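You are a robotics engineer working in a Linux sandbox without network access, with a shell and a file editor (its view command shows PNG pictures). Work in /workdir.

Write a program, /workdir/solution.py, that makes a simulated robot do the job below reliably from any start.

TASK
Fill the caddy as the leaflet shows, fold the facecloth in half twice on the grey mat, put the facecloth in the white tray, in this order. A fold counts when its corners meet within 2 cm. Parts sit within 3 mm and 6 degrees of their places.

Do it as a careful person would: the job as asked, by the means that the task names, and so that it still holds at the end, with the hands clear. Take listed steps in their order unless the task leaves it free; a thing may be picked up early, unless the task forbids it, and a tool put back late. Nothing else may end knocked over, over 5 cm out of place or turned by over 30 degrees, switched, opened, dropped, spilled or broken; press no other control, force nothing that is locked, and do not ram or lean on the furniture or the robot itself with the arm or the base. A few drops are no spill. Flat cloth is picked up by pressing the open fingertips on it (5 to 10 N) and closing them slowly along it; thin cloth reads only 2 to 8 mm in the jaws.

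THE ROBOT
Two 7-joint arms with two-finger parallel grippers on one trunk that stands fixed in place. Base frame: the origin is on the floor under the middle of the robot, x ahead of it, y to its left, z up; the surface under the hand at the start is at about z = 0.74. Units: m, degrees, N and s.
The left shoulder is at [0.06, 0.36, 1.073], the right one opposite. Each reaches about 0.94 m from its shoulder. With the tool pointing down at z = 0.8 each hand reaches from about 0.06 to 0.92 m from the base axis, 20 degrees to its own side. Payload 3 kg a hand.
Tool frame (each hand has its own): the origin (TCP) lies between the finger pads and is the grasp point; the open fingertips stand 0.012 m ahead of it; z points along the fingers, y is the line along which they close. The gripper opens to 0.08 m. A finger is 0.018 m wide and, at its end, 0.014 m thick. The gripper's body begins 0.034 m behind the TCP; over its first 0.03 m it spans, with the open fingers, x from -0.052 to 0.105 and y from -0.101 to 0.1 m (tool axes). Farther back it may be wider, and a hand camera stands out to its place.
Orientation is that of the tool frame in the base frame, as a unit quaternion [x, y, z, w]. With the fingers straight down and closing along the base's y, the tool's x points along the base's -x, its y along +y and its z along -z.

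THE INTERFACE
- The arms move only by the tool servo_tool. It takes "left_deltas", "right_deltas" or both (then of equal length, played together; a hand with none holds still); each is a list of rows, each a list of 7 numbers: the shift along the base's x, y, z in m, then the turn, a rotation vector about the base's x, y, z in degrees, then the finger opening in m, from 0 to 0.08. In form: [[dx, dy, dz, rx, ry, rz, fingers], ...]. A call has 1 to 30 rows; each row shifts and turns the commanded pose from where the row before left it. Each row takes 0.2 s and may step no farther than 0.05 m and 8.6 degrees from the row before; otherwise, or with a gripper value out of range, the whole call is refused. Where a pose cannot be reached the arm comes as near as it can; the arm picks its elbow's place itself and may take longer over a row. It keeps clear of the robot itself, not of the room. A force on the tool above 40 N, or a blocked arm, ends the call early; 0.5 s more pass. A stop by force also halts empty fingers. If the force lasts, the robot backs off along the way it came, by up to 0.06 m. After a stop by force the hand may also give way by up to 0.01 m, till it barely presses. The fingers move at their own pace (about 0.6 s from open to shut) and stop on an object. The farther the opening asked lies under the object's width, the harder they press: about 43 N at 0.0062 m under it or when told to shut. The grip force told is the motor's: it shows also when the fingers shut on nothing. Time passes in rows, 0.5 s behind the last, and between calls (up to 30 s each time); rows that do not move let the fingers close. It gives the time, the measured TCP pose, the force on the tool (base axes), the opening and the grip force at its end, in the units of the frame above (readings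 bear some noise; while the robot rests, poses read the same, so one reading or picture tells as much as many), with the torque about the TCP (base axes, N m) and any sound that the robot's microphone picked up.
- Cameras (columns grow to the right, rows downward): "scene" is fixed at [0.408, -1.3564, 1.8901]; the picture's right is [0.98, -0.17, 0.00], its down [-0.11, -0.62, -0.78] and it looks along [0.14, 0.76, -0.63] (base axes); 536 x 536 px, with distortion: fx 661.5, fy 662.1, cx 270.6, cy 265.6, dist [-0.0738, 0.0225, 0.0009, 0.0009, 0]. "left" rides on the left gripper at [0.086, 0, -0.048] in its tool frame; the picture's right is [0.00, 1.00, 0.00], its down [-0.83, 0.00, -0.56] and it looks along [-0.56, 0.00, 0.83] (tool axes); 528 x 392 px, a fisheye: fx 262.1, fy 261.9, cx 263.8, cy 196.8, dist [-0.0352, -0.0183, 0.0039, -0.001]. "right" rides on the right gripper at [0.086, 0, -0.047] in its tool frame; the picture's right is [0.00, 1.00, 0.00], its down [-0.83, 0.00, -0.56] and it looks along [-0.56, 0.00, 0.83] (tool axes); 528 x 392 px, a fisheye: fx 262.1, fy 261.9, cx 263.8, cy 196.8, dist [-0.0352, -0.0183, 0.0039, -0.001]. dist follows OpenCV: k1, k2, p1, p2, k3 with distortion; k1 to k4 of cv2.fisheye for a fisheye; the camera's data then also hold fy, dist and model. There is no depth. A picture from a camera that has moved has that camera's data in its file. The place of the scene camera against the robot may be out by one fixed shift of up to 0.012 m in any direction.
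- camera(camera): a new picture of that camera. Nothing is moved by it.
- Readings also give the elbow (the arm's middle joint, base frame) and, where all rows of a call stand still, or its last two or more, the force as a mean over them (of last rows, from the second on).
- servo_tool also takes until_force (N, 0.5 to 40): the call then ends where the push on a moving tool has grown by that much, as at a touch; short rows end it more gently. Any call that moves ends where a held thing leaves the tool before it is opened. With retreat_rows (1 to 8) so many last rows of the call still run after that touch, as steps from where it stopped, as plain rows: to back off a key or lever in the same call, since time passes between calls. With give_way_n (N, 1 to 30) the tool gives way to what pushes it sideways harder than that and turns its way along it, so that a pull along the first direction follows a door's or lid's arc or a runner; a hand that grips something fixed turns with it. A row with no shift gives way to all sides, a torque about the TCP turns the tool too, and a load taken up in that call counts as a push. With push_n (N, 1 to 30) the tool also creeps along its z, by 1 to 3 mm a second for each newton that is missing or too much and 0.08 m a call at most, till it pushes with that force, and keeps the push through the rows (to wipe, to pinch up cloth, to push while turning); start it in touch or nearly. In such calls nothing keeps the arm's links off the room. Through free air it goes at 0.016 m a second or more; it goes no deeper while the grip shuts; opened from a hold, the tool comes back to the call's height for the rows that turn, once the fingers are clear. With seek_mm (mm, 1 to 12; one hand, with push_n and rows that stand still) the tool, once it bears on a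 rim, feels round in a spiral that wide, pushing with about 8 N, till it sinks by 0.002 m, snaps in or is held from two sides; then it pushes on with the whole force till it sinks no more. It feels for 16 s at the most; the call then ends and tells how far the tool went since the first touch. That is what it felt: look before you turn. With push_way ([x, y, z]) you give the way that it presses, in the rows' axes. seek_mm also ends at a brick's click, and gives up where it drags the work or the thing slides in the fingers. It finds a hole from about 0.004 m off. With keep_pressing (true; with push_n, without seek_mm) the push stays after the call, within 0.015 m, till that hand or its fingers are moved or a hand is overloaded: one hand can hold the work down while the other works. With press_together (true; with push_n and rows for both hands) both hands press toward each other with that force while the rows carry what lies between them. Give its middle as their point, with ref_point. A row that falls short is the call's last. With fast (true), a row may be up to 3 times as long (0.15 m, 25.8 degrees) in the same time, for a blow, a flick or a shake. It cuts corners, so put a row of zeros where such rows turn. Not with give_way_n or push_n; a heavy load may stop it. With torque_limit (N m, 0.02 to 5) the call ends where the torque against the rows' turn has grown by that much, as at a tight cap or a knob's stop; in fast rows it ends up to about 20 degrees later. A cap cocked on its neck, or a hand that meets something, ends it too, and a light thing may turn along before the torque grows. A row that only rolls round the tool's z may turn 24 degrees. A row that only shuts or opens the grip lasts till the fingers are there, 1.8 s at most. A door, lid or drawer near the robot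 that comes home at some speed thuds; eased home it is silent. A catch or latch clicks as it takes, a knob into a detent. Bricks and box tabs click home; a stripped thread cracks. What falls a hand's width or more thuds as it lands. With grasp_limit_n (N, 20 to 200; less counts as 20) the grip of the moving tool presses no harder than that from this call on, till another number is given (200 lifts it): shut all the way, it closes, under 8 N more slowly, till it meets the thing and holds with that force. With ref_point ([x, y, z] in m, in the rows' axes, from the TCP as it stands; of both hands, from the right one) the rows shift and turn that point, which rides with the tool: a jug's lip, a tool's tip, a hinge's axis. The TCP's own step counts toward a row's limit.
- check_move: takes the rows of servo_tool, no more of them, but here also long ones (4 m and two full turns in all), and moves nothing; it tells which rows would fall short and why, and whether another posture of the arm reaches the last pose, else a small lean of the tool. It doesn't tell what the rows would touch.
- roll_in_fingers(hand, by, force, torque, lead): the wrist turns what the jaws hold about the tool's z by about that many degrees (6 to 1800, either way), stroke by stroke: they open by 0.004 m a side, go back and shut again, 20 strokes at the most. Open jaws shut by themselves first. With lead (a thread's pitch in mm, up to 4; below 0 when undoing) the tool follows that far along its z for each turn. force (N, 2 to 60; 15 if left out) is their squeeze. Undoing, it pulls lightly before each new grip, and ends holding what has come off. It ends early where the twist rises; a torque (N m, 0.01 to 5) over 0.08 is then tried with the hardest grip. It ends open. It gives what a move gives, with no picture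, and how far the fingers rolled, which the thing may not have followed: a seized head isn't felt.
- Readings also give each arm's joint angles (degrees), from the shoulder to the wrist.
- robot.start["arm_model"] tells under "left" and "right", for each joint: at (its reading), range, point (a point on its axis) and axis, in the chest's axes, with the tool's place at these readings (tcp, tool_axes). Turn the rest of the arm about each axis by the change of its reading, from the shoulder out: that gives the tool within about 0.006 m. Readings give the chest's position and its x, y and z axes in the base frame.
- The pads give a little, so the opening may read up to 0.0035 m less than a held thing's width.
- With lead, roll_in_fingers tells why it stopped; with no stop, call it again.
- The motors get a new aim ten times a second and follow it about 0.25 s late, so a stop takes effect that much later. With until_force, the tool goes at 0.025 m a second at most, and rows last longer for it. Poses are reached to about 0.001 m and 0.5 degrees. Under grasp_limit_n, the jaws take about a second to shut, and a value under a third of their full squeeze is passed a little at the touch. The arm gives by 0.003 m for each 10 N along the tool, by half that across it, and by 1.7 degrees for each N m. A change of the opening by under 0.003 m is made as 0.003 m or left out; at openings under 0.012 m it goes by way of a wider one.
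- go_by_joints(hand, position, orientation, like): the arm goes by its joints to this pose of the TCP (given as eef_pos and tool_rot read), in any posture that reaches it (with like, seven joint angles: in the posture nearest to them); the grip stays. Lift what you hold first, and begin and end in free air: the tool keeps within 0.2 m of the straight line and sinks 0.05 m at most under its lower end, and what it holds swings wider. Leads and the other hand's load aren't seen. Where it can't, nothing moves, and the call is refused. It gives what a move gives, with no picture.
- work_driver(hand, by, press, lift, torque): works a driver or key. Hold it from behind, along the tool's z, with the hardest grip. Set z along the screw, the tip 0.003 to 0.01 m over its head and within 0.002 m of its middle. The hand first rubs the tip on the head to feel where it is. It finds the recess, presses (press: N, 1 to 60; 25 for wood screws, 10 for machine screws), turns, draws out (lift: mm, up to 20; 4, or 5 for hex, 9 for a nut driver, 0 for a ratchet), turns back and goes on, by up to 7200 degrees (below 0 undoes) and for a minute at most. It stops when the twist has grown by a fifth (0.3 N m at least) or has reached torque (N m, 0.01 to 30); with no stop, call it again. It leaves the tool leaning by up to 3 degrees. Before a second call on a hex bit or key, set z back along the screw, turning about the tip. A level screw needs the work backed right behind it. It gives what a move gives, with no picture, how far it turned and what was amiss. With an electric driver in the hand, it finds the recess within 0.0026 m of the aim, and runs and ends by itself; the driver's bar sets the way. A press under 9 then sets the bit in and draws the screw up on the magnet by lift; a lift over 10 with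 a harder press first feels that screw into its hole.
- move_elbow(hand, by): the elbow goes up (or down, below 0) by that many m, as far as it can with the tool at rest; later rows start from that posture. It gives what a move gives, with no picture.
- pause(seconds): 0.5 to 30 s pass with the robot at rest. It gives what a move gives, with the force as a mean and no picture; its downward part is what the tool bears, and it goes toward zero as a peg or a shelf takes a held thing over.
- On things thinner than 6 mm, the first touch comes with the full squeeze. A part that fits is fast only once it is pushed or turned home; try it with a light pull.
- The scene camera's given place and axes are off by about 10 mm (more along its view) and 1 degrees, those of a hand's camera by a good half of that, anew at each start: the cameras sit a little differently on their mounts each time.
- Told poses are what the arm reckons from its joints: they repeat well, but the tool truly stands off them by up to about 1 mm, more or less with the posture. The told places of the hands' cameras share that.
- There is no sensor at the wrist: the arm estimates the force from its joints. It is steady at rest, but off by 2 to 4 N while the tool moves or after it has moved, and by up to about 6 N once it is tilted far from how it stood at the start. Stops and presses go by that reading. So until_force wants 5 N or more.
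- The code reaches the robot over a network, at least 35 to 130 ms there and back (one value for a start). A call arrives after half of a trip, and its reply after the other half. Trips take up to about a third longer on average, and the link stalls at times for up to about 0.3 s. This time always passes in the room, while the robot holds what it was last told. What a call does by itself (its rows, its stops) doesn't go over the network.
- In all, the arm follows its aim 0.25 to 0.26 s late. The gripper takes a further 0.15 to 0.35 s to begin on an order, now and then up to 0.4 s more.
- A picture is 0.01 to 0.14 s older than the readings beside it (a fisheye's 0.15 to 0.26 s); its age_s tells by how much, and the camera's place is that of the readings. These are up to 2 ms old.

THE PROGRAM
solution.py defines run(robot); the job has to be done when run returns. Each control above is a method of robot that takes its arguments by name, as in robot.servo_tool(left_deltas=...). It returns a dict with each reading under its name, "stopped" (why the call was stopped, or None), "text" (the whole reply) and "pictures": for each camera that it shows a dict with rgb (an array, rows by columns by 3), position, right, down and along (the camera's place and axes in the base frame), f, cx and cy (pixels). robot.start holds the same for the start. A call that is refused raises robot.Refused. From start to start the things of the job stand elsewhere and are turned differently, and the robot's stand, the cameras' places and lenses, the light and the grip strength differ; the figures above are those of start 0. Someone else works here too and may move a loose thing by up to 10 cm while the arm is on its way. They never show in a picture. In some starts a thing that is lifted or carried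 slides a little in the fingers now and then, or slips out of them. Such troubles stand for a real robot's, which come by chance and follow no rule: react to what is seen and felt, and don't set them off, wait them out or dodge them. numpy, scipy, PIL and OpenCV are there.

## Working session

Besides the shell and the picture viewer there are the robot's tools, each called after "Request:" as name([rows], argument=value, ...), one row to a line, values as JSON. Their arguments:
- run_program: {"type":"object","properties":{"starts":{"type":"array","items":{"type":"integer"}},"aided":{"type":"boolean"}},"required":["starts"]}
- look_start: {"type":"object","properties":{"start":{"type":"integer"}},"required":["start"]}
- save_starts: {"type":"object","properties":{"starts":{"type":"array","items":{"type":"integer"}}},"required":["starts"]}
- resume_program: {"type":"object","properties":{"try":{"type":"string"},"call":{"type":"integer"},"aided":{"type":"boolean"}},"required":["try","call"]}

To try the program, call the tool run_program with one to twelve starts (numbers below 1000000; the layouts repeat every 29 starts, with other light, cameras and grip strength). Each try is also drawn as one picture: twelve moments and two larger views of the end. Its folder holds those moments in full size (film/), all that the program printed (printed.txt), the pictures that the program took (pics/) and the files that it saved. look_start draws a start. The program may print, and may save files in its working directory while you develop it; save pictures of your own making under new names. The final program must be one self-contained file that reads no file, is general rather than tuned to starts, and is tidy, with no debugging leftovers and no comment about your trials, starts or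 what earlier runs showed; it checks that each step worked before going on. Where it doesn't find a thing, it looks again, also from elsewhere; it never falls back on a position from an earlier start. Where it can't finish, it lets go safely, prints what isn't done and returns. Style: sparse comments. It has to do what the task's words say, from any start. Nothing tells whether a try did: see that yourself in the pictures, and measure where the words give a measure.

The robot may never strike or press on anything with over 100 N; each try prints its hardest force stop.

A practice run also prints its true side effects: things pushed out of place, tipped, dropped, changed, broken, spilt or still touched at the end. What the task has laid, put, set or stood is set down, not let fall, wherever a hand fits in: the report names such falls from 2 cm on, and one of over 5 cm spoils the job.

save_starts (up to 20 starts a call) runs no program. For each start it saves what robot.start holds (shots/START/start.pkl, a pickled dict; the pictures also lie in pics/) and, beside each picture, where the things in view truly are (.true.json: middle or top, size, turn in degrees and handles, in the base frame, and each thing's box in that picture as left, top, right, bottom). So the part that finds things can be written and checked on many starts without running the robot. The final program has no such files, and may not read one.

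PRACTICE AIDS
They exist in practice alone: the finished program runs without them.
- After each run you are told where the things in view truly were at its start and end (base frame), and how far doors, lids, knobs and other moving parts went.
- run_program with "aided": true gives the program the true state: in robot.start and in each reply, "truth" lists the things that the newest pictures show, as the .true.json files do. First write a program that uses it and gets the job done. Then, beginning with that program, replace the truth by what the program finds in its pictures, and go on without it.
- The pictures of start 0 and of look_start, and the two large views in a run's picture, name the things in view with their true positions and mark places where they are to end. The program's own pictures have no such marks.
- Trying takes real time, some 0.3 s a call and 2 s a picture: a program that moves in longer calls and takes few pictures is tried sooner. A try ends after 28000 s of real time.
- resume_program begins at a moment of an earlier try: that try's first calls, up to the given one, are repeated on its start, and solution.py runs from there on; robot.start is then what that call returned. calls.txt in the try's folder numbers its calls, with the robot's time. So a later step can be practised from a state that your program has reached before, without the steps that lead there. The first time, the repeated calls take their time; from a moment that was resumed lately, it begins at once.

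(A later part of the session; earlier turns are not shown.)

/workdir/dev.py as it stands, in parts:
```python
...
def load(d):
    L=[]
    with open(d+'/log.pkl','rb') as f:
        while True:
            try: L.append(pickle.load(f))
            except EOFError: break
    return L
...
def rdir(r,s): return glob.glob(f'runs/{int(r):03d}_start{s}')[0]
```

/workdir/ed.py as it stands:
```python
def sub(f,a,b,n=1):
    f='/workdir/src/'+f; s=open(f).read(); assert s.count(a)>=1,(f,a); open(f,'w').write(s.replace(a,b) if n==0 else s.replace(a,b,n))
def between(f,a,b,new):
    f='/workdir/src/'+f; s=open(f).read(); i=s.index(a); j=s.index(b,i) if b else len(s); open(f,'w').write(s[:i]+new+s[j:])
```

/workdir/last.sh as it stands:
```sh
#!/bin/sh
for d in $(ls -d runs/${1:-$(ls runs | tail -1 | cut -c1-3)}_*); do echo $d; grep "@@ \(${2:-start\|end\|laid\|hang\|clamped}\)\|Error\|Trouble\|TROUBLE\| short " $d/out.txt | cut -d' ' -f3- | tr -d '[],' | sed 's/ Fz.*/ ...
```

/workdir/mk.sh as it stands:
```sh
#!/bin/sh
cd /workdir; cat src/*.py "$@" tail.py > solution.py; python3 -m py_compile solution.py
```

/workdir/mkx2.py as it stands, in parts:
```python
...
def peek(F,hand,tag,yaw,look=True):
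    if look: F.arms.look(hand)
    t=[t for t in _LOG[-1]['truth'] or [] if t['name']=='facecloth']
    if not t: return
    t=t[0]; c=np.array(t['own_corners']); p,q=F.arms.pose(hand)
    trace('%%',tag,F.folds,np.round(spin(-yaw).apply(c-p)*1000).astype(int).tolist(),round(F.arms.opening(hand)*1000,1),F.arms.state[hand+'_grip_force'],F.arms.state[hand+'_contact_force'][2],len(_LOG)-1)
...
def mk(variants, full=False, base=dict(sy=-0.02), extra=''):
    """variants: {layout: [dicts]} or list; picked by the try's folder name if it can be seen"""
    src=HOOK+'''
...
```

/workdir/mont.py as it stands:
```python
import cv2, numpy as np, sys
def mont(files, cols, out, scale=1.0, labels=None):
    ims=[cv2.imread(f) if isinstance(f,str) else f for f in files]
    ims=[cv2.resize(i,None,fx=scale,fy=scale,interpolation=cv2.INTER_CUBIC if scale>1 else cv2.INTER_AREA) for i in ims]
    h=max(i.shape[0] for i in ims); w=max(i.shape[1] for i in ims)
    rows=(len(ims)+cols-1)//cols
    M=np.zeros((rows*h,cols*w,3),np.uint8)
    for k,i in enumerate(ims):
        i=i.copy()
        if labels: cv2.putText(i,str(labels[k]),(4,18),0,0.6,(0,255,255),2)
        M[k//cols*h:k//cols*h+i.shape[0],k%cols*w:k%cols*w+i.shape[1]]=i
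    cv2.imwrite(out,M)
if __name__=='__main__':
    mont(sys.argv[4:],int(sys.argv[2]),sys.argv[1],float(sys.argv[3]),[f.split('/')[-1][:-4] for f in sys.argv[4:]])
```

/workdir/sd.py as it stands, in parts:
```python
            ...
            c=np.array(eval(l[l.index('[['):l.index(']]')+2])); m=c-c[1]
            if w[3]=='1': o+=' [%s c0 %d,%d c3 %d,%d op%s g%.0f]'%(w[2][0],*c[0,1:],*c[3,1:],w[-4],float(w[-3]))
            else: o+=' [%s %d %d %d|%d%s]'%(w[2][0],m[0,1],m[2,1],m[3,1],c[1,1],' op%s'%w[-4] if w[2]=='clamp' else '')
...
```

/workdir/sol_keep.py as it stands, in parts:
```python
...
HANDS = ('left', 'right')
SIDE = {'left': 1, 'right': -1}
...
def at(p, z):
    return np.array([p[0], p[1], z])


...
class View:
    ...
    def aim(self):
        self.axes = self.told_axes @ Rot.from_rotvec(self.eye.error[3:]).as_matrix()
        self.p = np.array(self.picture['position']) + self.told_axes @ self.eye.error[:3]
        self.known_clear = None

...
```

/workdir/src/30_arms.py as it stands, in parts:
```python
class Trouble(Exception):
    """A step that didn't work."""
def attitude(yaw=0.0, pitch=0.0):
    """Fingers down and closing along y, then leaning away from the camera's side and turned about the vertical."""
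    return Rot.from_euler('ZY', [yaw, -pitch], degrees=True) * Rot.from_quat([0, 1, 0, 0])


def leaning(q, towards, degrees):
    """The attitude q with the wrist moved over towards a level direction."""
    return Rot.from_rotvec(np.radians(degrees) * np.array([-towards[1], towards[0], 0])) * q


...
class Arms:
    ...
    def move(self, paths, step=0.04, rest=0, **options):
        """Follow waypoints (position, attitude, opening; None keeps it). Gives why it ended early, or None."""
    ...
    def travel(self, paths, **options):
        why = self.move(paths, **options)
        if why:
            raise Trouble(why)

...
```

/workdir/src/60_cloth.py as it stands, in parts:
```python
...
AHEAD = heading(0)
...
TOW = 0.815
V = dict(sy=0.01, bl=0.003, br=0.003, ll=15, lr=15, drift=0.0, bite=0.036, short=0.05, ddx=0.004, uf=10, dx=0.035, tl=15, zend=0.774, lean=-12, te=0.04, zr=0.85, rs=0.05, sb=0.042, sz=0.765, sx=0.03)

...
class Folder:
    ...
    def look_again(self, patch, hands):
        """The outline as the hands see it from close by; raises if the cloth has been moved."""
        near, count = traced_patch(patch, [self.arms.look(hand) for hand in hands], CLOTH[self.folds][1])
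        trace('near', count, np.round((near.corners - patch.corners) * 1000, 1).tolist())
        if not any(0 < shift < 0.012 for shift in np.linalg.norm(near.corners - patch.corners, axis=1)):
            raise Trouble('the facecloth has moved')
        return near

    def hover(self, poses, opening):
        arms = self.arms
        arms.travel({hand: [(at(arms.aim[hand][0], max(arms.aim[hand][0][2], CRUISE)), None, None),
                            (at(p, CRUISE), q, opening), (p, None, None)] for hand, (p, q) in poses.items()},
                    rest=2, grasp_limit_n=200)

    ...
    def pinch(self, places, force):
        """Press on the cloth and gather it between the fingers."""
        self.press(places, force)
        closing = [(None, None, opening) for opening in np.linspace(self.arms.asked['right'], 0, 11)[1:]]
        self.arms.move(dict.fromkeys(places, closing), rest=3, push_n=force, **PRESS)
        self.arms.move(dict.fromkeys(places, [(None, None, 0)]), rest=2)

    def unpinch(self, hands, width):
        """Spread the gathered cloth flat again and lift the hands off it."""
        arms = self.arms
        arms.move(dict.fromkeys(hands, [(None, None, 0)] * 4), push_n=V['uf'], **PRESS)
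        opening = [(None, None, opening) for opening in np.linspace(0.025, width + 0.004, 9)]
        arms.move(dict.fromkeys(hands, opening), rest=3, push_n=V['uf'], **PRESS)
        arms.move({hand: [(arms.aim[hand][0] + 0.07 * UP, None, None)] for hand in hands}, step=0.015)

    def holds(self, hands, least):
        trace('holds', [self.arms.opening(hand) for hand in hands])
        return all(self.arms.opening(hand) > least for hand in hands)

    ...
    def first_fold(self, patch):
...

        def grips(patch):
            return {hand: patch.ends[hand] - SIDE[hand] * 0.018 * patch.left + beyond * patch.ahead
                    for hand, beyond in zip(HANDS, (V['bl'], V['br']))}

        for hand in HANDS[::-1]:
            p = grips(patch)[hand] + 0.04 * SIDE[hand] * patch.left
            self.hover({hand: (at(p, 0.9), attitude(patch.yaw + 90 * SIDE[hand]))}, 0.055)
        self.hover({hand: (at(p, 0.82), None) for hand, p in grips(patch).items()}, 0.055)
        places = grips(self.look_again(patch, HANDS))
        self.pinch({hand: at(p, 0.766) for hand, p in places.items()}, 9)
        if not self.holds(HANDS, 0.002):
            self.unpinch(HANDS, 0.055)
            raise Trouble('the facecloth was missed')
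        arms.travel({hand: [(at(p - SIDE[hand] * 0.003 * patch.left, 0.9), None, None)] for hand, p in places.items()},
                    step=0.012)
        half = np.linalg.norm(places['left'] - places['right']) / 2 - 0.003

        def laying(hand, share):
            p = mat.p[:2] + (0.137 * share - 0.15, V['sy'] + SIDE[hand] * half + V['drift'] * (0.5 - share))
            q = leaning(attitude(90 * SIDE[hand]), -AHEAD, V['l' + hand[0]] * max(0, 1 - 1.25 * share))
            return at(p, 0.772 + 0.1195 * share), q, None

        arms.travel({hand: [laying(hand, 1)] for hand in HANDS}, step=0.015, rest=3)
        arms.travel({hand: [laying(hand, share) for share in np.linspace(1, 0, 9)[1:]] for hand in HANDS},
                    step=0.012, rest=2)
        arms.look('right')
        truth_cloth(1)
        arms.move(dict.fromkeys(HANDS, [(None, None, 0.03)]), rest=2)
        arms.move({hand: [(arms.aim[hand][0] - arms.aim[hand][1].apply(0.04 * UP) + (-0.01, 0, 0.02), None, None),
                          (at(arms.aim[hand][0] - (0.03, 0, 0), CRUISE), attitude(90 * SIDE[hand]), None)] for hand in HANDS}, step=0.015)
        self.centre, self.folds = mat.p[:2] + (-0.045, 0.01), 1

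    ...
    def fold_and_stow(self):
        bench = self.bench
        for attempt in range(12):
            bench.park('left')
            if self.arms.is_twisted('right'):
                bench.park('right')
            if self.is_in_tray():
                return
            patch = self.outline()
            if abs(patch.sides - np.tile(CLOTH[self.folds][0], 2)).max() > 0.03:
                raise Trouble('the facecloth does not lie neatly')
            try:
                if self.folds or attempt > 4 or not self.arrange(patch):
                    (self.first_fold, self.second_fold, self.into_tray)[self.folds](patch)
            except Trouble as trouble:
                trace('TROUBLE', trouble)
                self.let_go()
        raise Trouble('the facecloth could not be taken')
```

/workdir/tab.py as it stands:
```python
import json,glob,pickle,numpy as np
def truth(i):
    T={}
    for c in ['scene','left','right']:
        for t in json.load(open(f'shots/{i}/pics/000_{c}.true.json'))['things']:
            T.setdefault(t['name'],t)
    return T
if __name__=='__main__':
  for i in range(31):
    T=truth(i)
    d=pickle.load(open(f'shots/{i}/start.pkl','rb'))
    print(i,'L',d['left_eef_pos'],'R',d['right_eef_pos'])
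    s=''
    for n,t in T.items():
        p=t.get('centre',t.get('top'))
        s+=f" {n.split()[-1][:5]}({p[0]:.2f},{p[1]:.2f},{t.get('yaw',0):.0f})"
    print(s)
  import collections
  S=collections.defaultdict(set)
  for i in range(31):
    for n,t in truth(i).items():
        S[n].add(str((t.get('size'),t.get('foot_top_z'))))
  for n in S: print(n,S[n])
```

```bash
cd /workdir && for r in 065 066 068 069 070 071 072; do ./last.sh $r 'start c0\|end\|clamped' | cut -c1-60; grep -h TRIAL runs/${r}_*/out.txt | cut -c1-160; done | head -80
```

```text
runs/065_start63
runs/066_start17
runs/068_start103
start c0 -3 8 22 c2 11 -4 5 c3 2 -10 13 MAX 19 c1-tcp 73 -67
clamped c0 -2 10 22 c2 11 -3 5 c3 2 -10 13 MAX 20 c1-tcp 54 
end c0 -3 -7 21 c2 12 -8 5 c3 -2 -26 10 MAX 26 c1-tcp 73 -51
clamped c0 -2 -2 23 c2 11 -8 5 c3 -2 -24 10 MAX 24 c1-tcp 58
end c0 -1 6 21 c2 17 3 -1 c3 -2 -15 9 MAX 26 c1-tcp 70 -70 -
clamped c0 -1 10 23 c2 18 3 0 c3 -2 -14 9 MAX 26 c1-tcp 57 -
end c0 1 10 22 c2 21 4 2 c3 -3 -15 9 MAX 31 c1-tcp 71 -70 -1
122.8 TRIAL {}
154.3 TRIAL {}
189.4 TRIAL {}
runs/069_start103
start c0 -3 8 22 c2 11 -4 5 c3 2 -10 13 MAX 19 c1-tcp 73 -66
clamped c0 -2 10 22 c2 11 -3 5 c3 2 -9 13 MAX 19 c1-tcp 55 -
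end c0 -13 -1 22 c2 1 -18 4 c3 -14 -25 9 MAX 29 c1-tcp 78 -6
clamped c0 -12 2 23 c2 2 -17 4 c3 -14 -23 10 MAX 27 c1-tcp 6
end c0 -12 0 21 c2 2 -19 3 c3 -22 -28 6 MAX 36 c1-tcp 84 -57
clamped c0 -13 4 22 c2 1 -19 4 c3 -22 -25 6 MAX 33 c1-tcp 68
end c0 -11 13 21 c2 3 -8 6 c3 -20 -12 11 MAX 27 c1-tcp 78 -5
122.8 TRIAL {'way': [(-0.15, 0.14, 0), (-0.11, 0.115, 0), (-0.06, 0.09, 0), (0, 0.06, 7), (0.042, 0.024, 14)]}
156.9 TRIAL {}
190.1 TRIAL {'way': [(-0.14, 0.145, 0), (-0.08, 0.135, 0), (-0.03, 0.11, 0), (0.01, 0.075, 5), (0.03, 0.05, 10), (0.042, 0.024, 14)]}
runs/070_start103
start c0 -3 8 22 c2 11 -4 5 c3 2 -10 13 MAX 19 c1-tcp 73 -66
clamped c0 3 1 24 c2 4 3 4 c3 -2 -6 12 MAX 11 c1-tcp 2 2 -12
end c0 8 3 25 c2 15 -5 5 c3 10 -12 13 MAX 16 c1-tcp 68 -50 -
clamped c0 7 4 34 c2 4 4 9 c3 -2 -4 16 MAX 11 c1-tcp 0 -1 -1
end c0 -4 -103 6 c2 -5 -115 -7 c3 -5 -119 0 MAX 119 c1-tcp 8
  raise Trouble('the facecloth was not found')
facecloth was not found
122.8 TRIAL {'fn': 'corner', 'cway': [(0.03, 0.08, 0), (0.045, 0.06, 8), (0.06, 0.024, 14)], 'by': (0.03, -0.03)}
150.1 TRIAL {'cway': [(-0.14, 0.21, 0), (-0.09, 0.17, 0), (-0.03, 0.12, 0), (0.03, 0.065, 8), (0.06, 0.024, 14)], 'by': (-0.03, 0.03)}
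runs/071_start103
start c0 -3 8 22 c2 11 -4 5 c3 2 -10 13 MAX 19 c1-tcp 73 -66
clamped c0 -2 10 22 c2 11 -3 5 c3 2 -10 13 MAX 20 c1-tcp 55 
end c0 -2 10 23 c2 11 -4 5 c3 3 -10 12 MAX 21 c1-tcp 68 -75 
clamped c0 -1 12 24 c2 10 -4 5 c3 2 -10 12 MAX 22 c1-tcp 57 
end c0 0 26 20 c2 12 0 5 c3 2 -1 13 MAX 28 c1-tcp 52 -79 -18
122.8 TRIAL {'fn': 'tow', 'by': (0, 0.04)}
154.6 TRIAL {'ty': -180}
runs/072_start103
start c0 -3 8 22 c2 11 -4 5 c3 2 -10 13 MAX 19 c1-tcp 73 -66
clamped c0 -2 9 22 c2 11 -4 5 c3 2 -10 13 MAX 19 c1-tcp 55 -
end c0 -1 8 21 c2 10 -3 5 c3 4 -11 12 MAX 19 c1-tcp 49 -60 -
122.8 TRIAL {'prof': [(-0.12, 0.815, -10), (0.0, 0.815, -10), (0.035, 0.78, -10), (0.045, 0.77, -10)]}grep: runs/065_start63/out.txt: No such file or directory
grep: runs/065_*/out.txt: No such file or directory
grep: runs/066_start17/out.txt: No such file or directory
grep: runs/066_*/out.txt: No such file or directory
```

```bash
cd /workdir && python3 - <<'E'
from ed import *
sub('60_cloth.py',"ll=15, lr=15, drift=0.0,","ll=15, lr=15, il=0.018, ir=0.018, wl=0, wr=0, slack=0.003, w=0.055, stop=3,")
between('60_cloth.py',"        def grips(patch):","        self.centre, self.folds = mat.p[:2] + (-0.045, 0.01), 1",'''        def grips(patch):
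            return {hand: patch.ends[hand] - SIDE[hand] * V['i' + hand[0]] * patch.left + V['b' + hand[0]] * patch.ahead
                    for hand in HANDS}

        for hand in HANDS[::-1]:
            p = grips(patch)[hand] + 0.04 * SIDE[hand] * patch.left
            self.hover({hand: (at(p, 0.9), attitude(patch.yaw + 90 * SIDE[hand] + V['w' + hand[0]]))}, V['w'])
        self.hover({hand: (at(p, 0.82), None) for hand, p in grips(patch).items()}, V['w'])
        places = grips(self.look_again(patch, HANDS))
        self.pinch({hand: at(p, 0.766) for hand, p in places.items()}, 9)
        if not self.holds(HANDS, 0.002):
            self.unpinch(HANDS, 0.055)
            raise Trouble('the facecloth was missed')
        arms.travel({hand: [(at(p - SIDE[hand] * V['slack'] * patch.left, 0.9), None, None)] for hand, p in places.items()},
                    step=0.012)
        half = np.linalg.norm(places['left'] - places['right']) / 2 - V['slack']

        def laying(hand, share):
            p = mat.p[:2] + (0.137 * share - 0.15, V['sy'] + SIDE[hand] * half)
            q = leaning(attitude(90 * SIDE[hand] + V['w' + hand[0]]), -AHEAD, V['l' + hand[0]] * max(0, 1 - 1.25 * share))
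            return at(p, 0.772 + 0.1195 * share), q, None

        arms.travel({hand: [laying(hand, 1)] for hand in HANDS}, step=0.015, rest=3)
        peek(self, 'right', 'hang', 0)
        arms.travel({hand: [laying(hand, share) for share in np.linspace(1, 0, 9)[1:]] for hand in HANDS},
                    step=0.012, rest=2)
        arms.move(dict.fromkeys(HANDS, [(None, None, 0.035)]), rest=2)
        arms.move({hand: [(arms.aim[hand][0] + (-0.02, 0, 0.06), None, None)] for hand in HANDS}, step=0.015)
''')
sub('60_cloth.py',"            if abs(patch.sides - np.tile","            if self.folds >= V['stop']: return\n            if abs(patch.sides - np.tile")
s=open('sd.py').read()
s=s.replace("            if w[3]=='1': o+=","            if w[3]=='0': o+=' [h zL%d zR%d|%d]'%(c[0,2]-c[3,2],c[1,2]-c[2,2],c[:,2].mean())\n            elif w[3]=='1': o+=")
open('sd.py','w').write(s)
from mkx2 import mk
mk({235:dict(il=.010,ir=.010),237:dict(il=.027,ir=.027),239:dict(il=.036,ir=.036),241:dict(wl=15,wr=15),248:dict(wl=-15,wr=-15),251:dict(slack=0.0),256:dict(slack=.01),257:dict(w=.04),259:dict(w=.072),260:dict(ll=-15,lr=-15)},base=dict(sy=-0.02,stop=2))
E
```

```text
(no output)
```

Request:
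run_program(starts=[235,237,239,241,248,251,256,257,259,260], aided=true)

```text
start 235: the program ran to its end; ended at 135 s after 62 calls; force stops 0; side effects: none; picture: runs/083_start235/film.png
truly, at the start (base frame, m): manicure caddy middle [0.776, 0.211, 0.752], turned -96.0 degrees; hand mist bottle middle [0.568, 0.383, 0.783], turned 156.0 degrees; cotton pad jar middle [0.571, 0.227, 0.765], turned 38.0 degrees; buffer block middle [0.747, 0.382, 0.782], turned 96.0 degrees; hand balm tub middle [0.645, 0.261, 0.766], turned 168.0 degrees; finger bowl middle [0.561, 0.314, 0.757], turned -100.0 degrees; cuticle oil dropper middle [0.657, 0.135, 0.775], turned 173.0 degrees; scrubbing brush middle [0.562, 0.109, 0.752], turned -53.0 degrees; wooden jar lid middle [0.581, -0.396, 0.753], turned -5.0 degrees; facecloth middle [0.739, -0.105, 0.743], its own corners [[0.591, 0.05, 0.743], [0.594, -0.252, 0.743], [0.878, -0.254, 0.743], [0.874, 0.047, 0.744]], 100% lying open; grey mat top [0.695, -0.11, 0.74], turned -90.0 degrees; tray top [0.822, -0.437, 0.744], turned -79.0 degrees
truly, at the end (base frame, m): manicure caddy middle [0.776, 0.211, 0.752], turned -96.0 degrees; hand mist bottle middle [0.568, 0.383, 0.783], turned 156.0 degrees; cotton pad jar middle [0.571, 0.227, 0.765], turned 38.0 degrees; buffer block middle [0.747, 0.382, 0.782], turned 96.0 degrees; hand balm tub middle [0.645, 0.261, 0.766], turned 168.0 degrees; finger bowl middle [0.561, 0.314, 0.757], turned -100.0 degrees; cuticle oil dropper middle [0.657, 0.135, 0.775], turned 173.0 degrees; scrubbing brush middle [0.562, 0.109, 0.752], turned -53.0 degrees; wooden jar lid middle [0.581, -0.396, 0.753], turned -5.0 degrees; facecloth middle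 [0.606, -0.198, 0.753], its own corners [[0.669, -0.26, 0.761], [0.663, -0.268, 0.743], [0.678, -0.272, 0.747], [0.671, -0.27, 0.754]], 28% lying open; grey mat top [0.695, -0.11, 0.74], turned -90.0 degrees; tray top [0.822, -0.437, 0.744], turned -79.0 degrees; white tray middle [0.822, -0.437, 0.755], turned -79.0 degrees

start 237: the program ran to its end; ended at 137 s after 62 calls; force stops 0; side effects: none; picture: runs/083_start237/film.png
truly, at the start (base frame, m): manicure caddy middle [0.818, 0.366, 0.752], turned -85.0 degrees; hand mist bottle middle [0.643, 0.298, 0.783], turned 116.0 degrees; cotton pad jar middle [0.635, 0.431, 0.765], turned -77.0 degrees; buffer block middle [0.594, 0.527, 0.782], turned -106.0 degrees; hand balm tub middle [0.557, 0.369, 0.766], turned -144.0 degrees; finger bowl middle [0.58, 0.612, 0.757], turned 117.0 degrees; cuticle oil dropper middle [0.561, 0.285, 0.775], turned 55.0 degrees; scrubbing brush middle [0.808, 0.573, 0.752], turned -81.0 degrees; wooden jar lid middle [0.584, -0.189, 0.753], turned -175.0 degrees; facecloth middle [0.741, 0.045, 0.743], its own corners [[0.599, 0.205, 0.743], [0.59, -0.096, 0.743], [0.873, -0.11, 0.743], [0.882, 0.191, 0.744]], 100% lying open; grey mat top [0.695, 0.04, 0.74], turned -90.0 degrees; tray top [0.77, -0.32, 0.744], turned -68.0 degrees; white tray middle [0.77, -0.32, 0.755], turned -68.0 degrees
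truly, at the end (base frame, m): manicure caddy middle [0.818, 0.366, 0.752], turned -85.0 degrees; hand mist bottle middle [0.643, 0.298, 0.783], turned 116.0 degrees; cotton pad jar middle [0.635, 0.431, 0.765], turned -77.0 degrees; buffer block middle [0.594, 0.527, 0.782], turned -106.0 degrees; hand balm tub middle [0.557, 0.369, 0.766], turned -144.0 degrees; finger bowl middle [0.58, 0.612, 0.757], turned 117.0 degrees; cuticle oil dropper middle [0.561, 0.285, 0.775], turned 55.0 degrees; scrubbing brush middle [0.808, 0.573, 0.752], turned -81.0 degrees; wooden jar lid middle [0.584, -0.189, 0.753], turned -175.0 degrees; facecloth middle [0.61, -0.051, 0.755], its own corners [[0.669, -0.119, 0.768], [0.664, -0.122, 0.743], [0.675, -0.124, 0.748], [0.667, -0.135, 0.755]], 27% lying open; grey mat top [0.695, 0.04, 0.74], turned -90.0 degrees; tray top [0.77, -0.32, 0.744], turned -68.0 degrees; white tray middle [0.77, -0.32, 0.755], turned -68.0 degrees

start 239: the program ran to its end; ended at 129 s after 62 calls; force stops 0; side effects: none; picture: runs/083_start239/film.png
truly, at the start (base frame, m): manicure caddy middle [0.803, 0.163, 0.752], turned 81.0 degrees; hand mist bottle middle [0.731, 0.386, 0.783], turned -117.0 degrees; cotton pad jar middle [0.666, 0.211, 0.765], turned 91.0 degrees; buffer block middle [0.659, 0.341, 0.782], turned -15.0 degrees; hand balm tub middle [0.634, 0.101, 0.766], turned 119.0 degrees; finger bowl middle [0.569, 0.308, 0.757], turned 112.0 degrees; cuticle oil dropper middle [0.639, 0.275, 0.775], turned -141.0 degrees; scrubbing brush middle [0.569, 0.164, 0.752], turned -78.0 degrees; wooden jar lid middle [0.664, -0.465, 0.753], turned 122.0 degrees; facecloth middle [0.719, -0.202, 0.743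], its own corners [[0.572, -0.046, 0.743], [0.573, -0.347, 0.743], [0.856, -0.352, 0.743], [0.856, -0.051, 0.744]], 100% lying open; grey mat top [0.695, -0.16, 0.74], turned -90.0 degrees; tray top [0.84, -0.488, 0.744], turned -106.0 degrees
truly, at the end (base frame, m): manicure caddy middle [0.803, 0.163, 0.752], turned 81.0 degrees; hand mist bottle middle [0.731, 0.386, 0.783], turned -117.0 degrees; cotton pad jar middle [0.666, 0.211, 0.765], turned 91.0 degrees; buffer block middle [0.659, 0.341, 0.782], turned -15.0 degrees; hand balm tub middle [0.634, 0.101, 0.766], turned 119.0 degrees; finger bowl middle [0.569, 0.308, 0.757], turned 112.0 degrees; cuticle oil dropper middle [0.639, 0.275, 0.775], turned -141.0 degrees; scrubbing brush middle [0.569, 0.164, 0.752], turned -78.0 degrees; wooden jar lid middle [0.664, -0.465, 0.753], turned 122.0 degrees; facecloth middle [0.605, -0.248, 0.753], its own corners [[0.669, -0.309, 0.762], [0.666, -0.319, 0.743], [0.676, -0.321, 0.748], [0.671, -0.321, 0.755]], 29% lying open; grey mat top [0.695, -0.16, 0.74], turned -90.0 degrees; tray top [0.84, -0.488, 0.744], turned -106.0 degrees; white tray middle [0.84, -0.488, 0.755], turned -106.0 degrees

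start 241: the program ran to its end; ended at 128 s after 60 calls; force stops 0; side effects: none; picture: runs/083_start241/film.png
truly, at the start (base frame, m): manicure caddy middle [0.823, 0.326, 0.752], turned 90.0 degrees; hand mist bottle middle [0.581, 0.398, 0.783], turned 177.0 degrees; cotton pad jar middle [0.674, 0.418, 0.765], turned -111.0 degrees; buffer block middle [0.714, 0.274, 0.782], turned 125.0 degrees; hand balm tub middle [0.787, 0.144, 0.766], turned -58.0 degrees; finger bowl middle [0.676, 0.145, 0.757], turned 105.0 degrees; cuticle oil dropper middle [0.591, 0.186, 0.775], turned -161.0 degrees; scrubbing brush middle [0.592, 0.309, 0.752], turned 111.0 degrees; wooden jar lid middle [0.555, -0.436, 0.753], turned -141.0 degrees; facecloth middle [0.734, -0.079, 0.743], its own corners [[0.598, 0.086, 0.743], [0.578, -0.214, 0.743], [0.861, -0.238, 0.743], [0.88, 0.062, 0.744]], 100% lying open; grey mat top [0.695, -0.06, 0.74], turned -90.0 degrees; tray top [0.739, -0.363, 0.744], turned -74.0 degrees; white tray middle [0.739, -0.363, 0.755], turned -74.0 degrees
truly, at the end (base frame, m): manicure caddy middle [0.823, 0.326, 0.752], turned 90.0 degrees; hand mist bottle middle [0.581, 0.398, 0.783], turned 177.0 degrees; cotton pad jar middle [0.674, 0.418, 0.765], turned -111.0 degrees; buffer block middle [0.714, 0.274, 0.782], turned 125.0 degrees; hand balm tub middle [0.787, 0.144, 0.766], turned -58.0 degrees; finger bowl middle [0.676, 0.145, 0.757], turned 105.0 degrees; cuticle oil dropper middle [0.591, 0.186, 0.775], turned -161.0 degrees; scrubbing brush middle [0.592, 0.309, 0.752], turned 111.0 degrees; wooden jar lid middle [0.555, -0.436, 0.753], turned -141.0 degrees; facecloth middle [0.608, -0.139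, 0.755], its own corners [[0.669, -0.192, 0.776], [0.663, -0.203, 0.743], [0.671, -0.219, 0.748], [0.675, -0.214, 0.763]], 30% lying open; grey mat top [0.695, -0.06, 0.74], turned -90.0 degrees; tray top [0.739, -0.363, 0.744], turned -74.0 degrees; white tray middle [0.739, -0.363, 0.755], turned -74.0 degrees

start 248: the program ran to its end; ended at 126 s after 62 calls; force stops 0; side effects: none; picture: runs/083_start248/film.png
truly, at the start (base frame, m): manicure caddy middle [0.752, 0.221, 0.752], turned 92.0 degrees; hand mist bottle middle [0.841, 0.385, 0.783], turned 78.0 degrees; cotton pad jar middle [0.812, 0.491, 0.765], turned -120.0 degrees; buffer block middle [0.749, 0.4, 0.782], turned 4.0 degrees; hand balm tub middle [0.564, 0.354, 0.766], turned 49.0 degrees; finger bowl middle [0.578, 0.503, 0.757], turned -29.0 degrees; cuticle oil dropper middle [0.62, 0.294, 0.775], turned -128.0 degrees; scrubbing brush middle [0.598, 0.151, 0.752], turned 126.0 degrees; wooden jar lid middle [0.593, -0.416, 0.753], turned -78.0 degrees; facecloth middle [0.707, -0.082, 0.743], its own corners [[0.543, 0.056, 0.743], [0.579, -0.243, 0.743], [0.861, -0.215, 0.743], [0.826, 0.083, 0.744]], 100% lying open; grey mat top [0.695, -0.06, 0.74], turned -90.0 degrees; tray top [0.788, -0.383, 0.744], turned -72.0 degrees; white tray middle [0.788, -0.383, 0.755], turned -72.0 degrees
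truly, at the end (base frame, m): manicure caddy middle [0.752, 0.221, 0.752], turned 92.0 degrees; hand mist bottle middle [0.841, 0.385, 0.783], turned 78.0 degrees; cotton pad jar middle [0.812, 0.491, 0.765], turned -120.0 degrees; buffer block middle [0.749, 0.4, 0.782], turned 4.0 degrees; hand balm tub middle [0.564, 0.354, 0.766], turned 49.0 degrees; finger bowl middle [0.578, 0.503, 0.757], turned -29.0 degrees; cuticle oil dropper middle [0.62, 0.294, 0.775], turned -128.0 degrees; scrubbing brush middle [0.598, 0.151, 0.752], turned 126.0 degrees; wooden jar lid middle [0.593, -0.416, 0.753], turned -78.0 degrees; facecloth middle [0.606, -0.139, 0.754], its own corners [[0.666, -0.191, 0.767], [0.662, -0.219, 0.745], [0.673, -0.215, 0.747], [0.662, -0.216, 0.757]], 29% lying open; grey mat top [0.695, -0.06, 0.74], turned -90.0 degrees; tray top [0.788, -0.383, 0.744], turned -72.0 degrees; white tray middle [0.788, -0.383, 0.755], turned -72.0 degrees

start 251: the program ran to its end; ended at 140 s after 62 calls; force stops 0; side effects: none; picture: runs/083_start251/film.png
truly, at the start (base frame, m): manicure caddy middle [0.801, 0.151, 0.752], turned -94.0 degrees; hand mist bottle middle [0.829, 0.358, 0.783], turned 142.0 degrees; cotton pad jar middle [0.59, 0.208, 0.765], turned -98.0 degrees; buffer block middle [0.675, 0.191, 0.782], turned -67.0 degrees; hand balm tub middle [0.643, 0.285, 0.766], turned -86.0 degrees; finger bowl middle [0.515, 0.296, 0.757], turned 120.0 degrees; cuticle oil dropper middle [0.714, 0.328, 0.775], turned 121.0 degrees; scrubbing brush middle [0.621, 0.051, 0.752], turned -73.0 degrees; wooden jar lid middle [0.615, -0.397, 0.753], turned 50.0 degrees; facecloth middle [0.713, -0.152, 0.743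], its own corners [[0.592, 0.024, 0.743], [0.547, -0.273, 0.743], [0.826, -0.321, 0.743], [0.87, -0.023, 0.744]], 100% lying open; grey mat top [0.695, -0.16, 0.74], turned -90.0 degrees; tray top [0.792, -0.474, 0.744], turned -102.0 degrees
truly, at the end (base frame, m): manicure caddy middle [0.801, 0.151, 0.752], turned -94.0 degrees; hand mist bottle middle [0.829, 0.358, 0.783], turned 142.0 degrees; cotton pad jar middle [0.59, 0.208, 0.765], turned -98.0 degrees; buffer block middle [0.675, 0.191, 0.782], turned -67.0 degrees; hand balm tub middle [0.643, 0.285, 0.766], turned -86.0 degrees; finger bowl middle [0.515, 0.296, 0.757], turned 120.0 degrees; cuticle oil dropper middle [0.714, 0.328, 0.775], turned 121.0 degrees; scrubbing brush middle [0.621, 0.051, 0.752], turned -72.0 degrees; wooden jar lid middle [0.615, -0.397, 0.753], turned 50.0 degrees; facecloth middle [0.607, -0.248, 0.755], its own corners [[0.664, -0.315, 0.767], [0.666, -0.319, 0.743], [0.672, -0.321, 0.748], [0.667, -0.333, 0.754]], 27% lying open; grey mat top [0.695, -0.16, 0.74], turned -90.0 degrees; tray top [0.792, -0.474, 0.744], turned -102.0 degrees; white tray middle [0.792, -0.474, 0.755], turned -102.0 degrees

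start 256: the program ran to its end; ended at 124 s after 60 calls; force stops 0; side effects: none; picture: runs/083_start256/film.png
truly, at the start (base frame, m): manicure caddy middle [0.789, 0.262, 0.752], turned -85.0 degrees; hand mist bottle middle [0.596, 0.359, 0.783], turned -112.0 degrees; cotton pad jar middle [0.663, 0.27, 0.765], turned -13.0 degrees; buffer block middle [0.675, 0.187, 0.782], turned -11.0 degrees; hand balm tub middle [0.564, 0.215, 0.766], turned -46.0 degrees; finger bowl middle [0.746, 0.45, 0.757], turned -36.0 degrees; cuticle oil dropper middle [0.542, 0.35, 0.775], turned -130.0 degrees; scrubbing brush middle [0.635, 0.107, 0.752], turned 130.0 degrees; wooden jar lid middle [0.54, -0.427, 0.753], turned -79.0 degrees; facecloth middle [0.716, -0.131, 0.743], its own corners [[0.558, 0.013, 0.743], [0.581, -0.287, 0.743], [0.864, -0.271, 0.743], [0.841, 0.029, 0.744]], 100% lying open; grey mat top [0.695, -0.11, 0.74], turned -90.0 degrees; tray top [0.709, -0.396, 0.744], turned -90.0 degrees; white tray middle [0.709, -0.396, 0.755], turned -90.0 degrees
truly, at the end (base frame, m): manicure caddy middle [0.789, 0.262, 0.752], turned -85.0 degrees; hand mist bottle middle [0.596, 0.359, 0.783], turned -112.0 degrees; cotton pad jar middle [0.663, 0.27, 0.765], turned -13.0 degrees; buffer block middle [0.675, 0.187, 0.782], turned -11.0 degrees; hand balm tub middle [0.564, 0.215, 0.766], turned -46.0 degrees; cuticle oil dropper middle [0.542, 0.35, 0.775], turned -130.0 degrees; scrubbing brush middle [0.635, 0.107, 0.752], turned 130.0 degrees; wooden jar lid middle [0.54, -0.427, 0.753], turned -79.0 degrees; facecloth middle [0.608, -0.198, 0.757], its own corners [[0.663, -0.257, 0.784], [0.663, -0.266,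 0.743], [0.675, -0.271, 0.748], [0.67, -0.276, 0.756]], 27% lying open; grey mat top [0.695, -0.11, 0.74], turned -90.0 degrees; tray top [0.709, -0.396, 0.744], turned -90.0 degrees; white tray middle [0.709, -0.396, 0.755], turned -90.0 degrees

start 257: the program ran to its end; ended at 121 s after 62 calls; force stops 0; side effects: none; picture: runs/083_start257/film.png
truly, at the start (base frame, m): manicure caddy middle [0.776, 0.332, 0.752], turned -97.0 degrees; hand mist bottle middle [0.64, 0.391, 0.783], turned 154.0 degrees; cotton pad jar middle [0.832, 0.083, 0.765], turned 73.0 degrees; buffer block middle [0.632, 0.154, 0.782], turned 178.0 degrees; hand balm tub middle [0.56, 0.09, 0.766], turned -67.0 degrees; finger bowl middle [0.567, 0.406, 0.757], turned 118.0 degrees; cuticle oil dropper middle [0.582, 0.29, 0.775], turned 141.0 degrees; scrubbing brush middle [0.586, 0.219, 0.752], turned -179.0 degrees; wooden jar lid middle [0.539, -0.348, 0.753], turned -177.0 degrees; facecloth middle [0.675, -0.118, 0.743], its own corners [[0.522, 0.032, 0.743], [0.535, -0.269, 0.743], [0.819, -0.262, 0.743], [0.805, 0.038, 0.744]], 100% lying open; grey mat top [0.695, -0.11, 0.74], turned -90.0 degrees; tray top [0.731, -0.43, 0.744], turned -77.0 degrees; white tray middle [0.731, -0.43, 0.755], turned -77.0 degrees
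truly, at the end (base frame, m): manicure caddy middle [0.776, 0.332, 0.752], turned -97.0 degrees; hand mist bottle middle [0.64, 0.391, 0.783], turned 154.0 degrees; cotton pad jar middle [0.832, 0.083, 0.765], turned 73.0 degrees; buffer block middle [0.632, 0.154, 0.782], turned 178.0 degrees; hand balm tub middle [0.56, 0.09, 0.766], turned -67.0 degrees; cuticle oil dropper middle [0.582, 0.29, 0.775], turned 141.0 degrees; scrubbing brush middle [0.586, 0.219, 0.752], turned -179.0 degrees; wooden jar lid middle [0.539, -0.348, 0.753], turned -177.0 degrees; facecloth middle [0.606, -0.195, 0.755], its own corners [[0.667, -0.255, 0.762], [0.666, -0.263, 0.743], [0.672, -0.273, 0.748], [0.671, -0.271, 0.754]], 30% lying open; grey mat top [0.695, -0.11, 0.74], turned -90.0 degrees; tray top [0.731, -0.43, 0.744], turned -77.0 degrees; white tray middle [0.731, -0.43, 0.755], turned -77.0 degrees

start 259: the program ran to its end; ended at 136 s after 62 calls; force stops 0; side effects: none; picture: runs/083_start259/film.png
truly, at the start (base frame, m): manicure caddy middle [0.8, 0.335, 0.752], turned 77.0 degrees; hand mist bottle middle [0.633, 0.629, 0.783], turned 39.0 degrees; cotton pad jar middle [0.61, 0.367, 0.765], turned -2.0 degrees; buffer block middle [0.525, 0.371, 0.782], turned -5.0 degrees; hand balm tub middle [0.646, 0.292, 0.766], turned -33.0 degrees; finger bowl middle [0.565, 0.448, 0.757], turned -94.0 degrees; cuticle oil dropper middle [0.561, 0.595, 0.775], turned 171.0 degrees; scrubbing brush middle [0.563, 0.251, 0.752], turned 105.0 degrees; wooden jar lid middle [0.563, -0.192, 0.753], turned -153.0 degrees; facecloth middle [0.696, 0.039, 0.743], its own corners [[0.542, 0.189, 0.743], [0.556, -0.112, 0.743],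 [0.84, -0.106, 0.743], [0.826, 0.195, 0.744]], 100% lying open; grey mat top [0.695, 0.04, 0.74], turned -90.0 degrees; tray top [0.816, -0.249, 0.744], turned -89.0 degrees; white tray middle [0.816, -0.249, 0.755], turned -89.0 degrees
truly, at the end (base frame, m): manicure caddy middle [0.8, 0.335, 0.752], turned 77.0 degrees; hand mist bottle middle [0.633, 0.629, 0.783], turned 39.0 degrees; cotton pad jar middle [0.61, 0.367, 0.765], turned -2.0 degrees; buffer block middle [0.525, 0.371, 0.782], turned -5.0 degrees; hand balm tub middle [0.646, 0.292, 0.766], turned -33.0 degrees; finger bowl middle [0.565, 0.448, 0.757], turned -94.0 degrees; cuticle oil dropper middle [0.561, 0.595, 0.775], turned 171.0 degrees; scrubbing brush middle [0.563, 0.251, 0.752], turned 105.0 degrees; wooden jar lid middle [0.563, -0.192, 0.753], turned -153.0 degrees; facecloth middle [0.601, -0.04, 0.752], its own corners [[0.668, -0.1, 0.766], [0.682, -0.102, 0.745], [0.654, -0.126, 0.748], [0.669, -0.099, 0.752]], 30% lying open; grey mat top [0.695, 0.04, 0.74], turned -90.0 degrees; tray top [0.816, -0.249, 0.744], turned -89.0 degrees; white tray middle [0.816, -0.249, 0.755], turned -89.0 degrees

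start 260: the program ran to its end; ended at 194 s after 104 calls; force stops 0; side effects: none; picture: runs/083_start260/film.png
truly, at the start (base frame, m): manicure caddy middle [0.809, 0.347, 0.752], turned -97.0 degrees; hand mist bottle middle [0.559, 0.354, 0.783], turned 108.0 degrees; cotton pad jar middle [0.652, 0.463, 0.765], turned -60.0 degrees; buffer block middle [0.605, 0.222, 0.782], turned 59.0 degrees; hand balm tub middle [0.725, 0.147, 0.766], turned 138.0 degrees; finger bowl middle [0.68, 0.302, 0.757], turned -3.0 degrees; cuticle oil dropper middle [0.569, 0.27, 0.775], turned 73.0 degrees; scrubbing brush middle [0.646, 0.144, 0.752], turned -155.0 degrees; wooden jar lid middle [0.554, -0.277, 0.753], turned -53.0 degrees; facecloth middle [0.714, -0.057, 0.743], its own corners [[0.565, 0.097, 0.743], [0.57, -0.204, 0.743], [0.853, -0.206, 0.743], [0.849, 0.095, 0.744]], 100% lying open; grey mat top [0.695, -0.06, 0.74], turned -90.0 degrees; tray top [0.788, -0.41, 0.744], turned -65.0 degrees; white tray middle [0.788, -0.41, 0.755], turned -65.0 degrees
truly, at the end (base frame, m): manicure caddy middle [0.809, 0.347, 0.752], turned -97.0 degrees; hand mist bottle middle [0.559, 0.354, 0.783], turned 108.0 degrees; cotton pad jar middle [0.652, 0.463, 0.765], turned -60.0 degrees; buffer block middle [0.605, 0.222, 0.782], turned 59.0 degrees; hand balm tub middle [0.725, 0.147, 0.766], turned 138.0 degrees; finger bowl middle [0.68, 0.302, 0.757], turned -3.0 degrees; cuticle oil dropper middle [0.569, 0.27, 0.775], turned 73.0 degrees; scrubbing brush middle [0.646, 0.144, 0.752], turned -155.0 degrees; wooden jar lid middle [0.554, -0.277, 0.753], turned -53.0 degrees; facecloth middle [0.603, -0.148, 0.755],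 its own corners [[0.666, -0.212, 0.768], [0.657, -0.216, 0.743], [0.671, -0.218, 0.747], [0.669, -0.224, 0.755]], 28% lying open; grey mat top [0.695, -0.06, 0.74], turned -90.0 degrees; tray top [0.788, -0.41, 0.744], turned -65.0 degrees; white tray middle [0.788, -0.41, 0.755], turned -65.0 degrees
```

```bash
cd /workdir && python3 sd.py 83 | cut -c1-330
```

```text
235 il:.01,ir:.01 [h zL-4 zR1|-136] L5,-4 R14,-4 [c c0 4,5 c3 -3,19 op7.0 g22] [o c0 1,5 c3 -11,14 op6.7 g20] ==(6,8)(15,-4)(8,-2) M16 t78
    
237 il:.027,ir:.027 [h zL-7 zR1|-136] L3,-4 R11,-2 [c c0 10,-10 c3 0,20 op7.9 g20] [o c0 13,-6 c3 -5,17 op6.9 g18] ==(5,3)(11,-2)(3,-13) M16 t89
    
239 il:.036,ir:.036 [h zL-6 zR1|-136] L7,-5 R10,-2 [c c0 5,4 c3 2,19 op8.3 g15] [o c0 2,5 c3 -8,17 op7.3 g12] ==(3,10)(10,-2)(5,-2) M14 t75
    
241 wl:15,wr:15 [h zL-4 zR-10|-132] L14,-16 R7,-17 [c c0 2,-15 c3 19,-6 op7.0 g14] [o c0 8,-14 c3 23,3 op6.6 g12] ==(6,11)(8,-16)(12,-11) M27 t85
    
248 wl:-15,wr:-15 [h zL-5 zR1|-135] L3,2 R12,3 [c c0 6,-5 c3 7,19 op8.4 g28] [o c0 8,2 c3 -8,16 op5.0 g19] ==(4,28)(11,4)(0,3) M28 t87
    
251 slack:.0 [h zL-7 zR0|-135] L4,-2 R8,-3 [c c0 2,-7 c3 -8,17 op8.0 g11] [o c0 3,-2 c3 -12,11 op7.2 g10] ==(-2,4)(6,-2)(1,-14) M18 t90
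    
256 slack:.01 [h zL-6 zR0|-132] L32,-3 R12,-5 [c c0 5,-15 c3 6,18 op13.7 g28] [o c0 9,-12 c3 -9,17 op12.9 g26] ==(0,9)(12,-5)(7,-10) M20 t93
    
257 w:.04 [h zL-5 zR-16|-130] L7,-12 R5,-10 [c c0 4,4 c3 1,18 op7.1 g20] [o c0 2,7 c3 -10,14 op4.7 g41] ==(1,8)(6,-10)(5,-8) M19 t89
    
259 w:.072 [h zL1 zR-30|-125] L4,-23 R-29,-23 [c c0 10,-12 c3 -6,3 op8.5 g12] [o c0 11,-5 c3 -6,1 op7.8 g10] ==(-14,2)(-28,-24)(-13,3) M37 t72
    
260 ll:-15,lr:-15 [h zL-7 zR2|-134] L2,-4 R13,-2 [c c0 12,-14 c3 8,16 op7.8 g14] [o c0 17,-7 c3 -6,16 op7.0 g11] ==(9,4)(14,-2)(12,-8) M14 t89
    
```

```bash
cd /workdir && cat > t36.py <<'E'
from dev import *
ims=[];lab=[]
for a in sys.argv[3:]:
    r,s,tag=a.split(':'); L=load(rdir(r,int(s))); l=L[int(tag)]
    y0,y1,x0,x1=map(int,sys.argv[2].split(','))
    ims.append(np.ascontiguousarray(l['pic']['rgb'][::-1,::-1,::-1][y0:y1,x0:x1])); lab.append(s)
mont(ims,min(5,len(ims)),'v/m.png',float(sys.argv[1]),lab)
E
python3 t36.py 1.4 130,320,165,365 083:235:-1 083:237:-1 083:239:-1 083:241:-1 083:248:-1 083:251:-1 083:256:-1 083:257:-1 083:259:-1 083:260:-1
```

```text
(no output)
```

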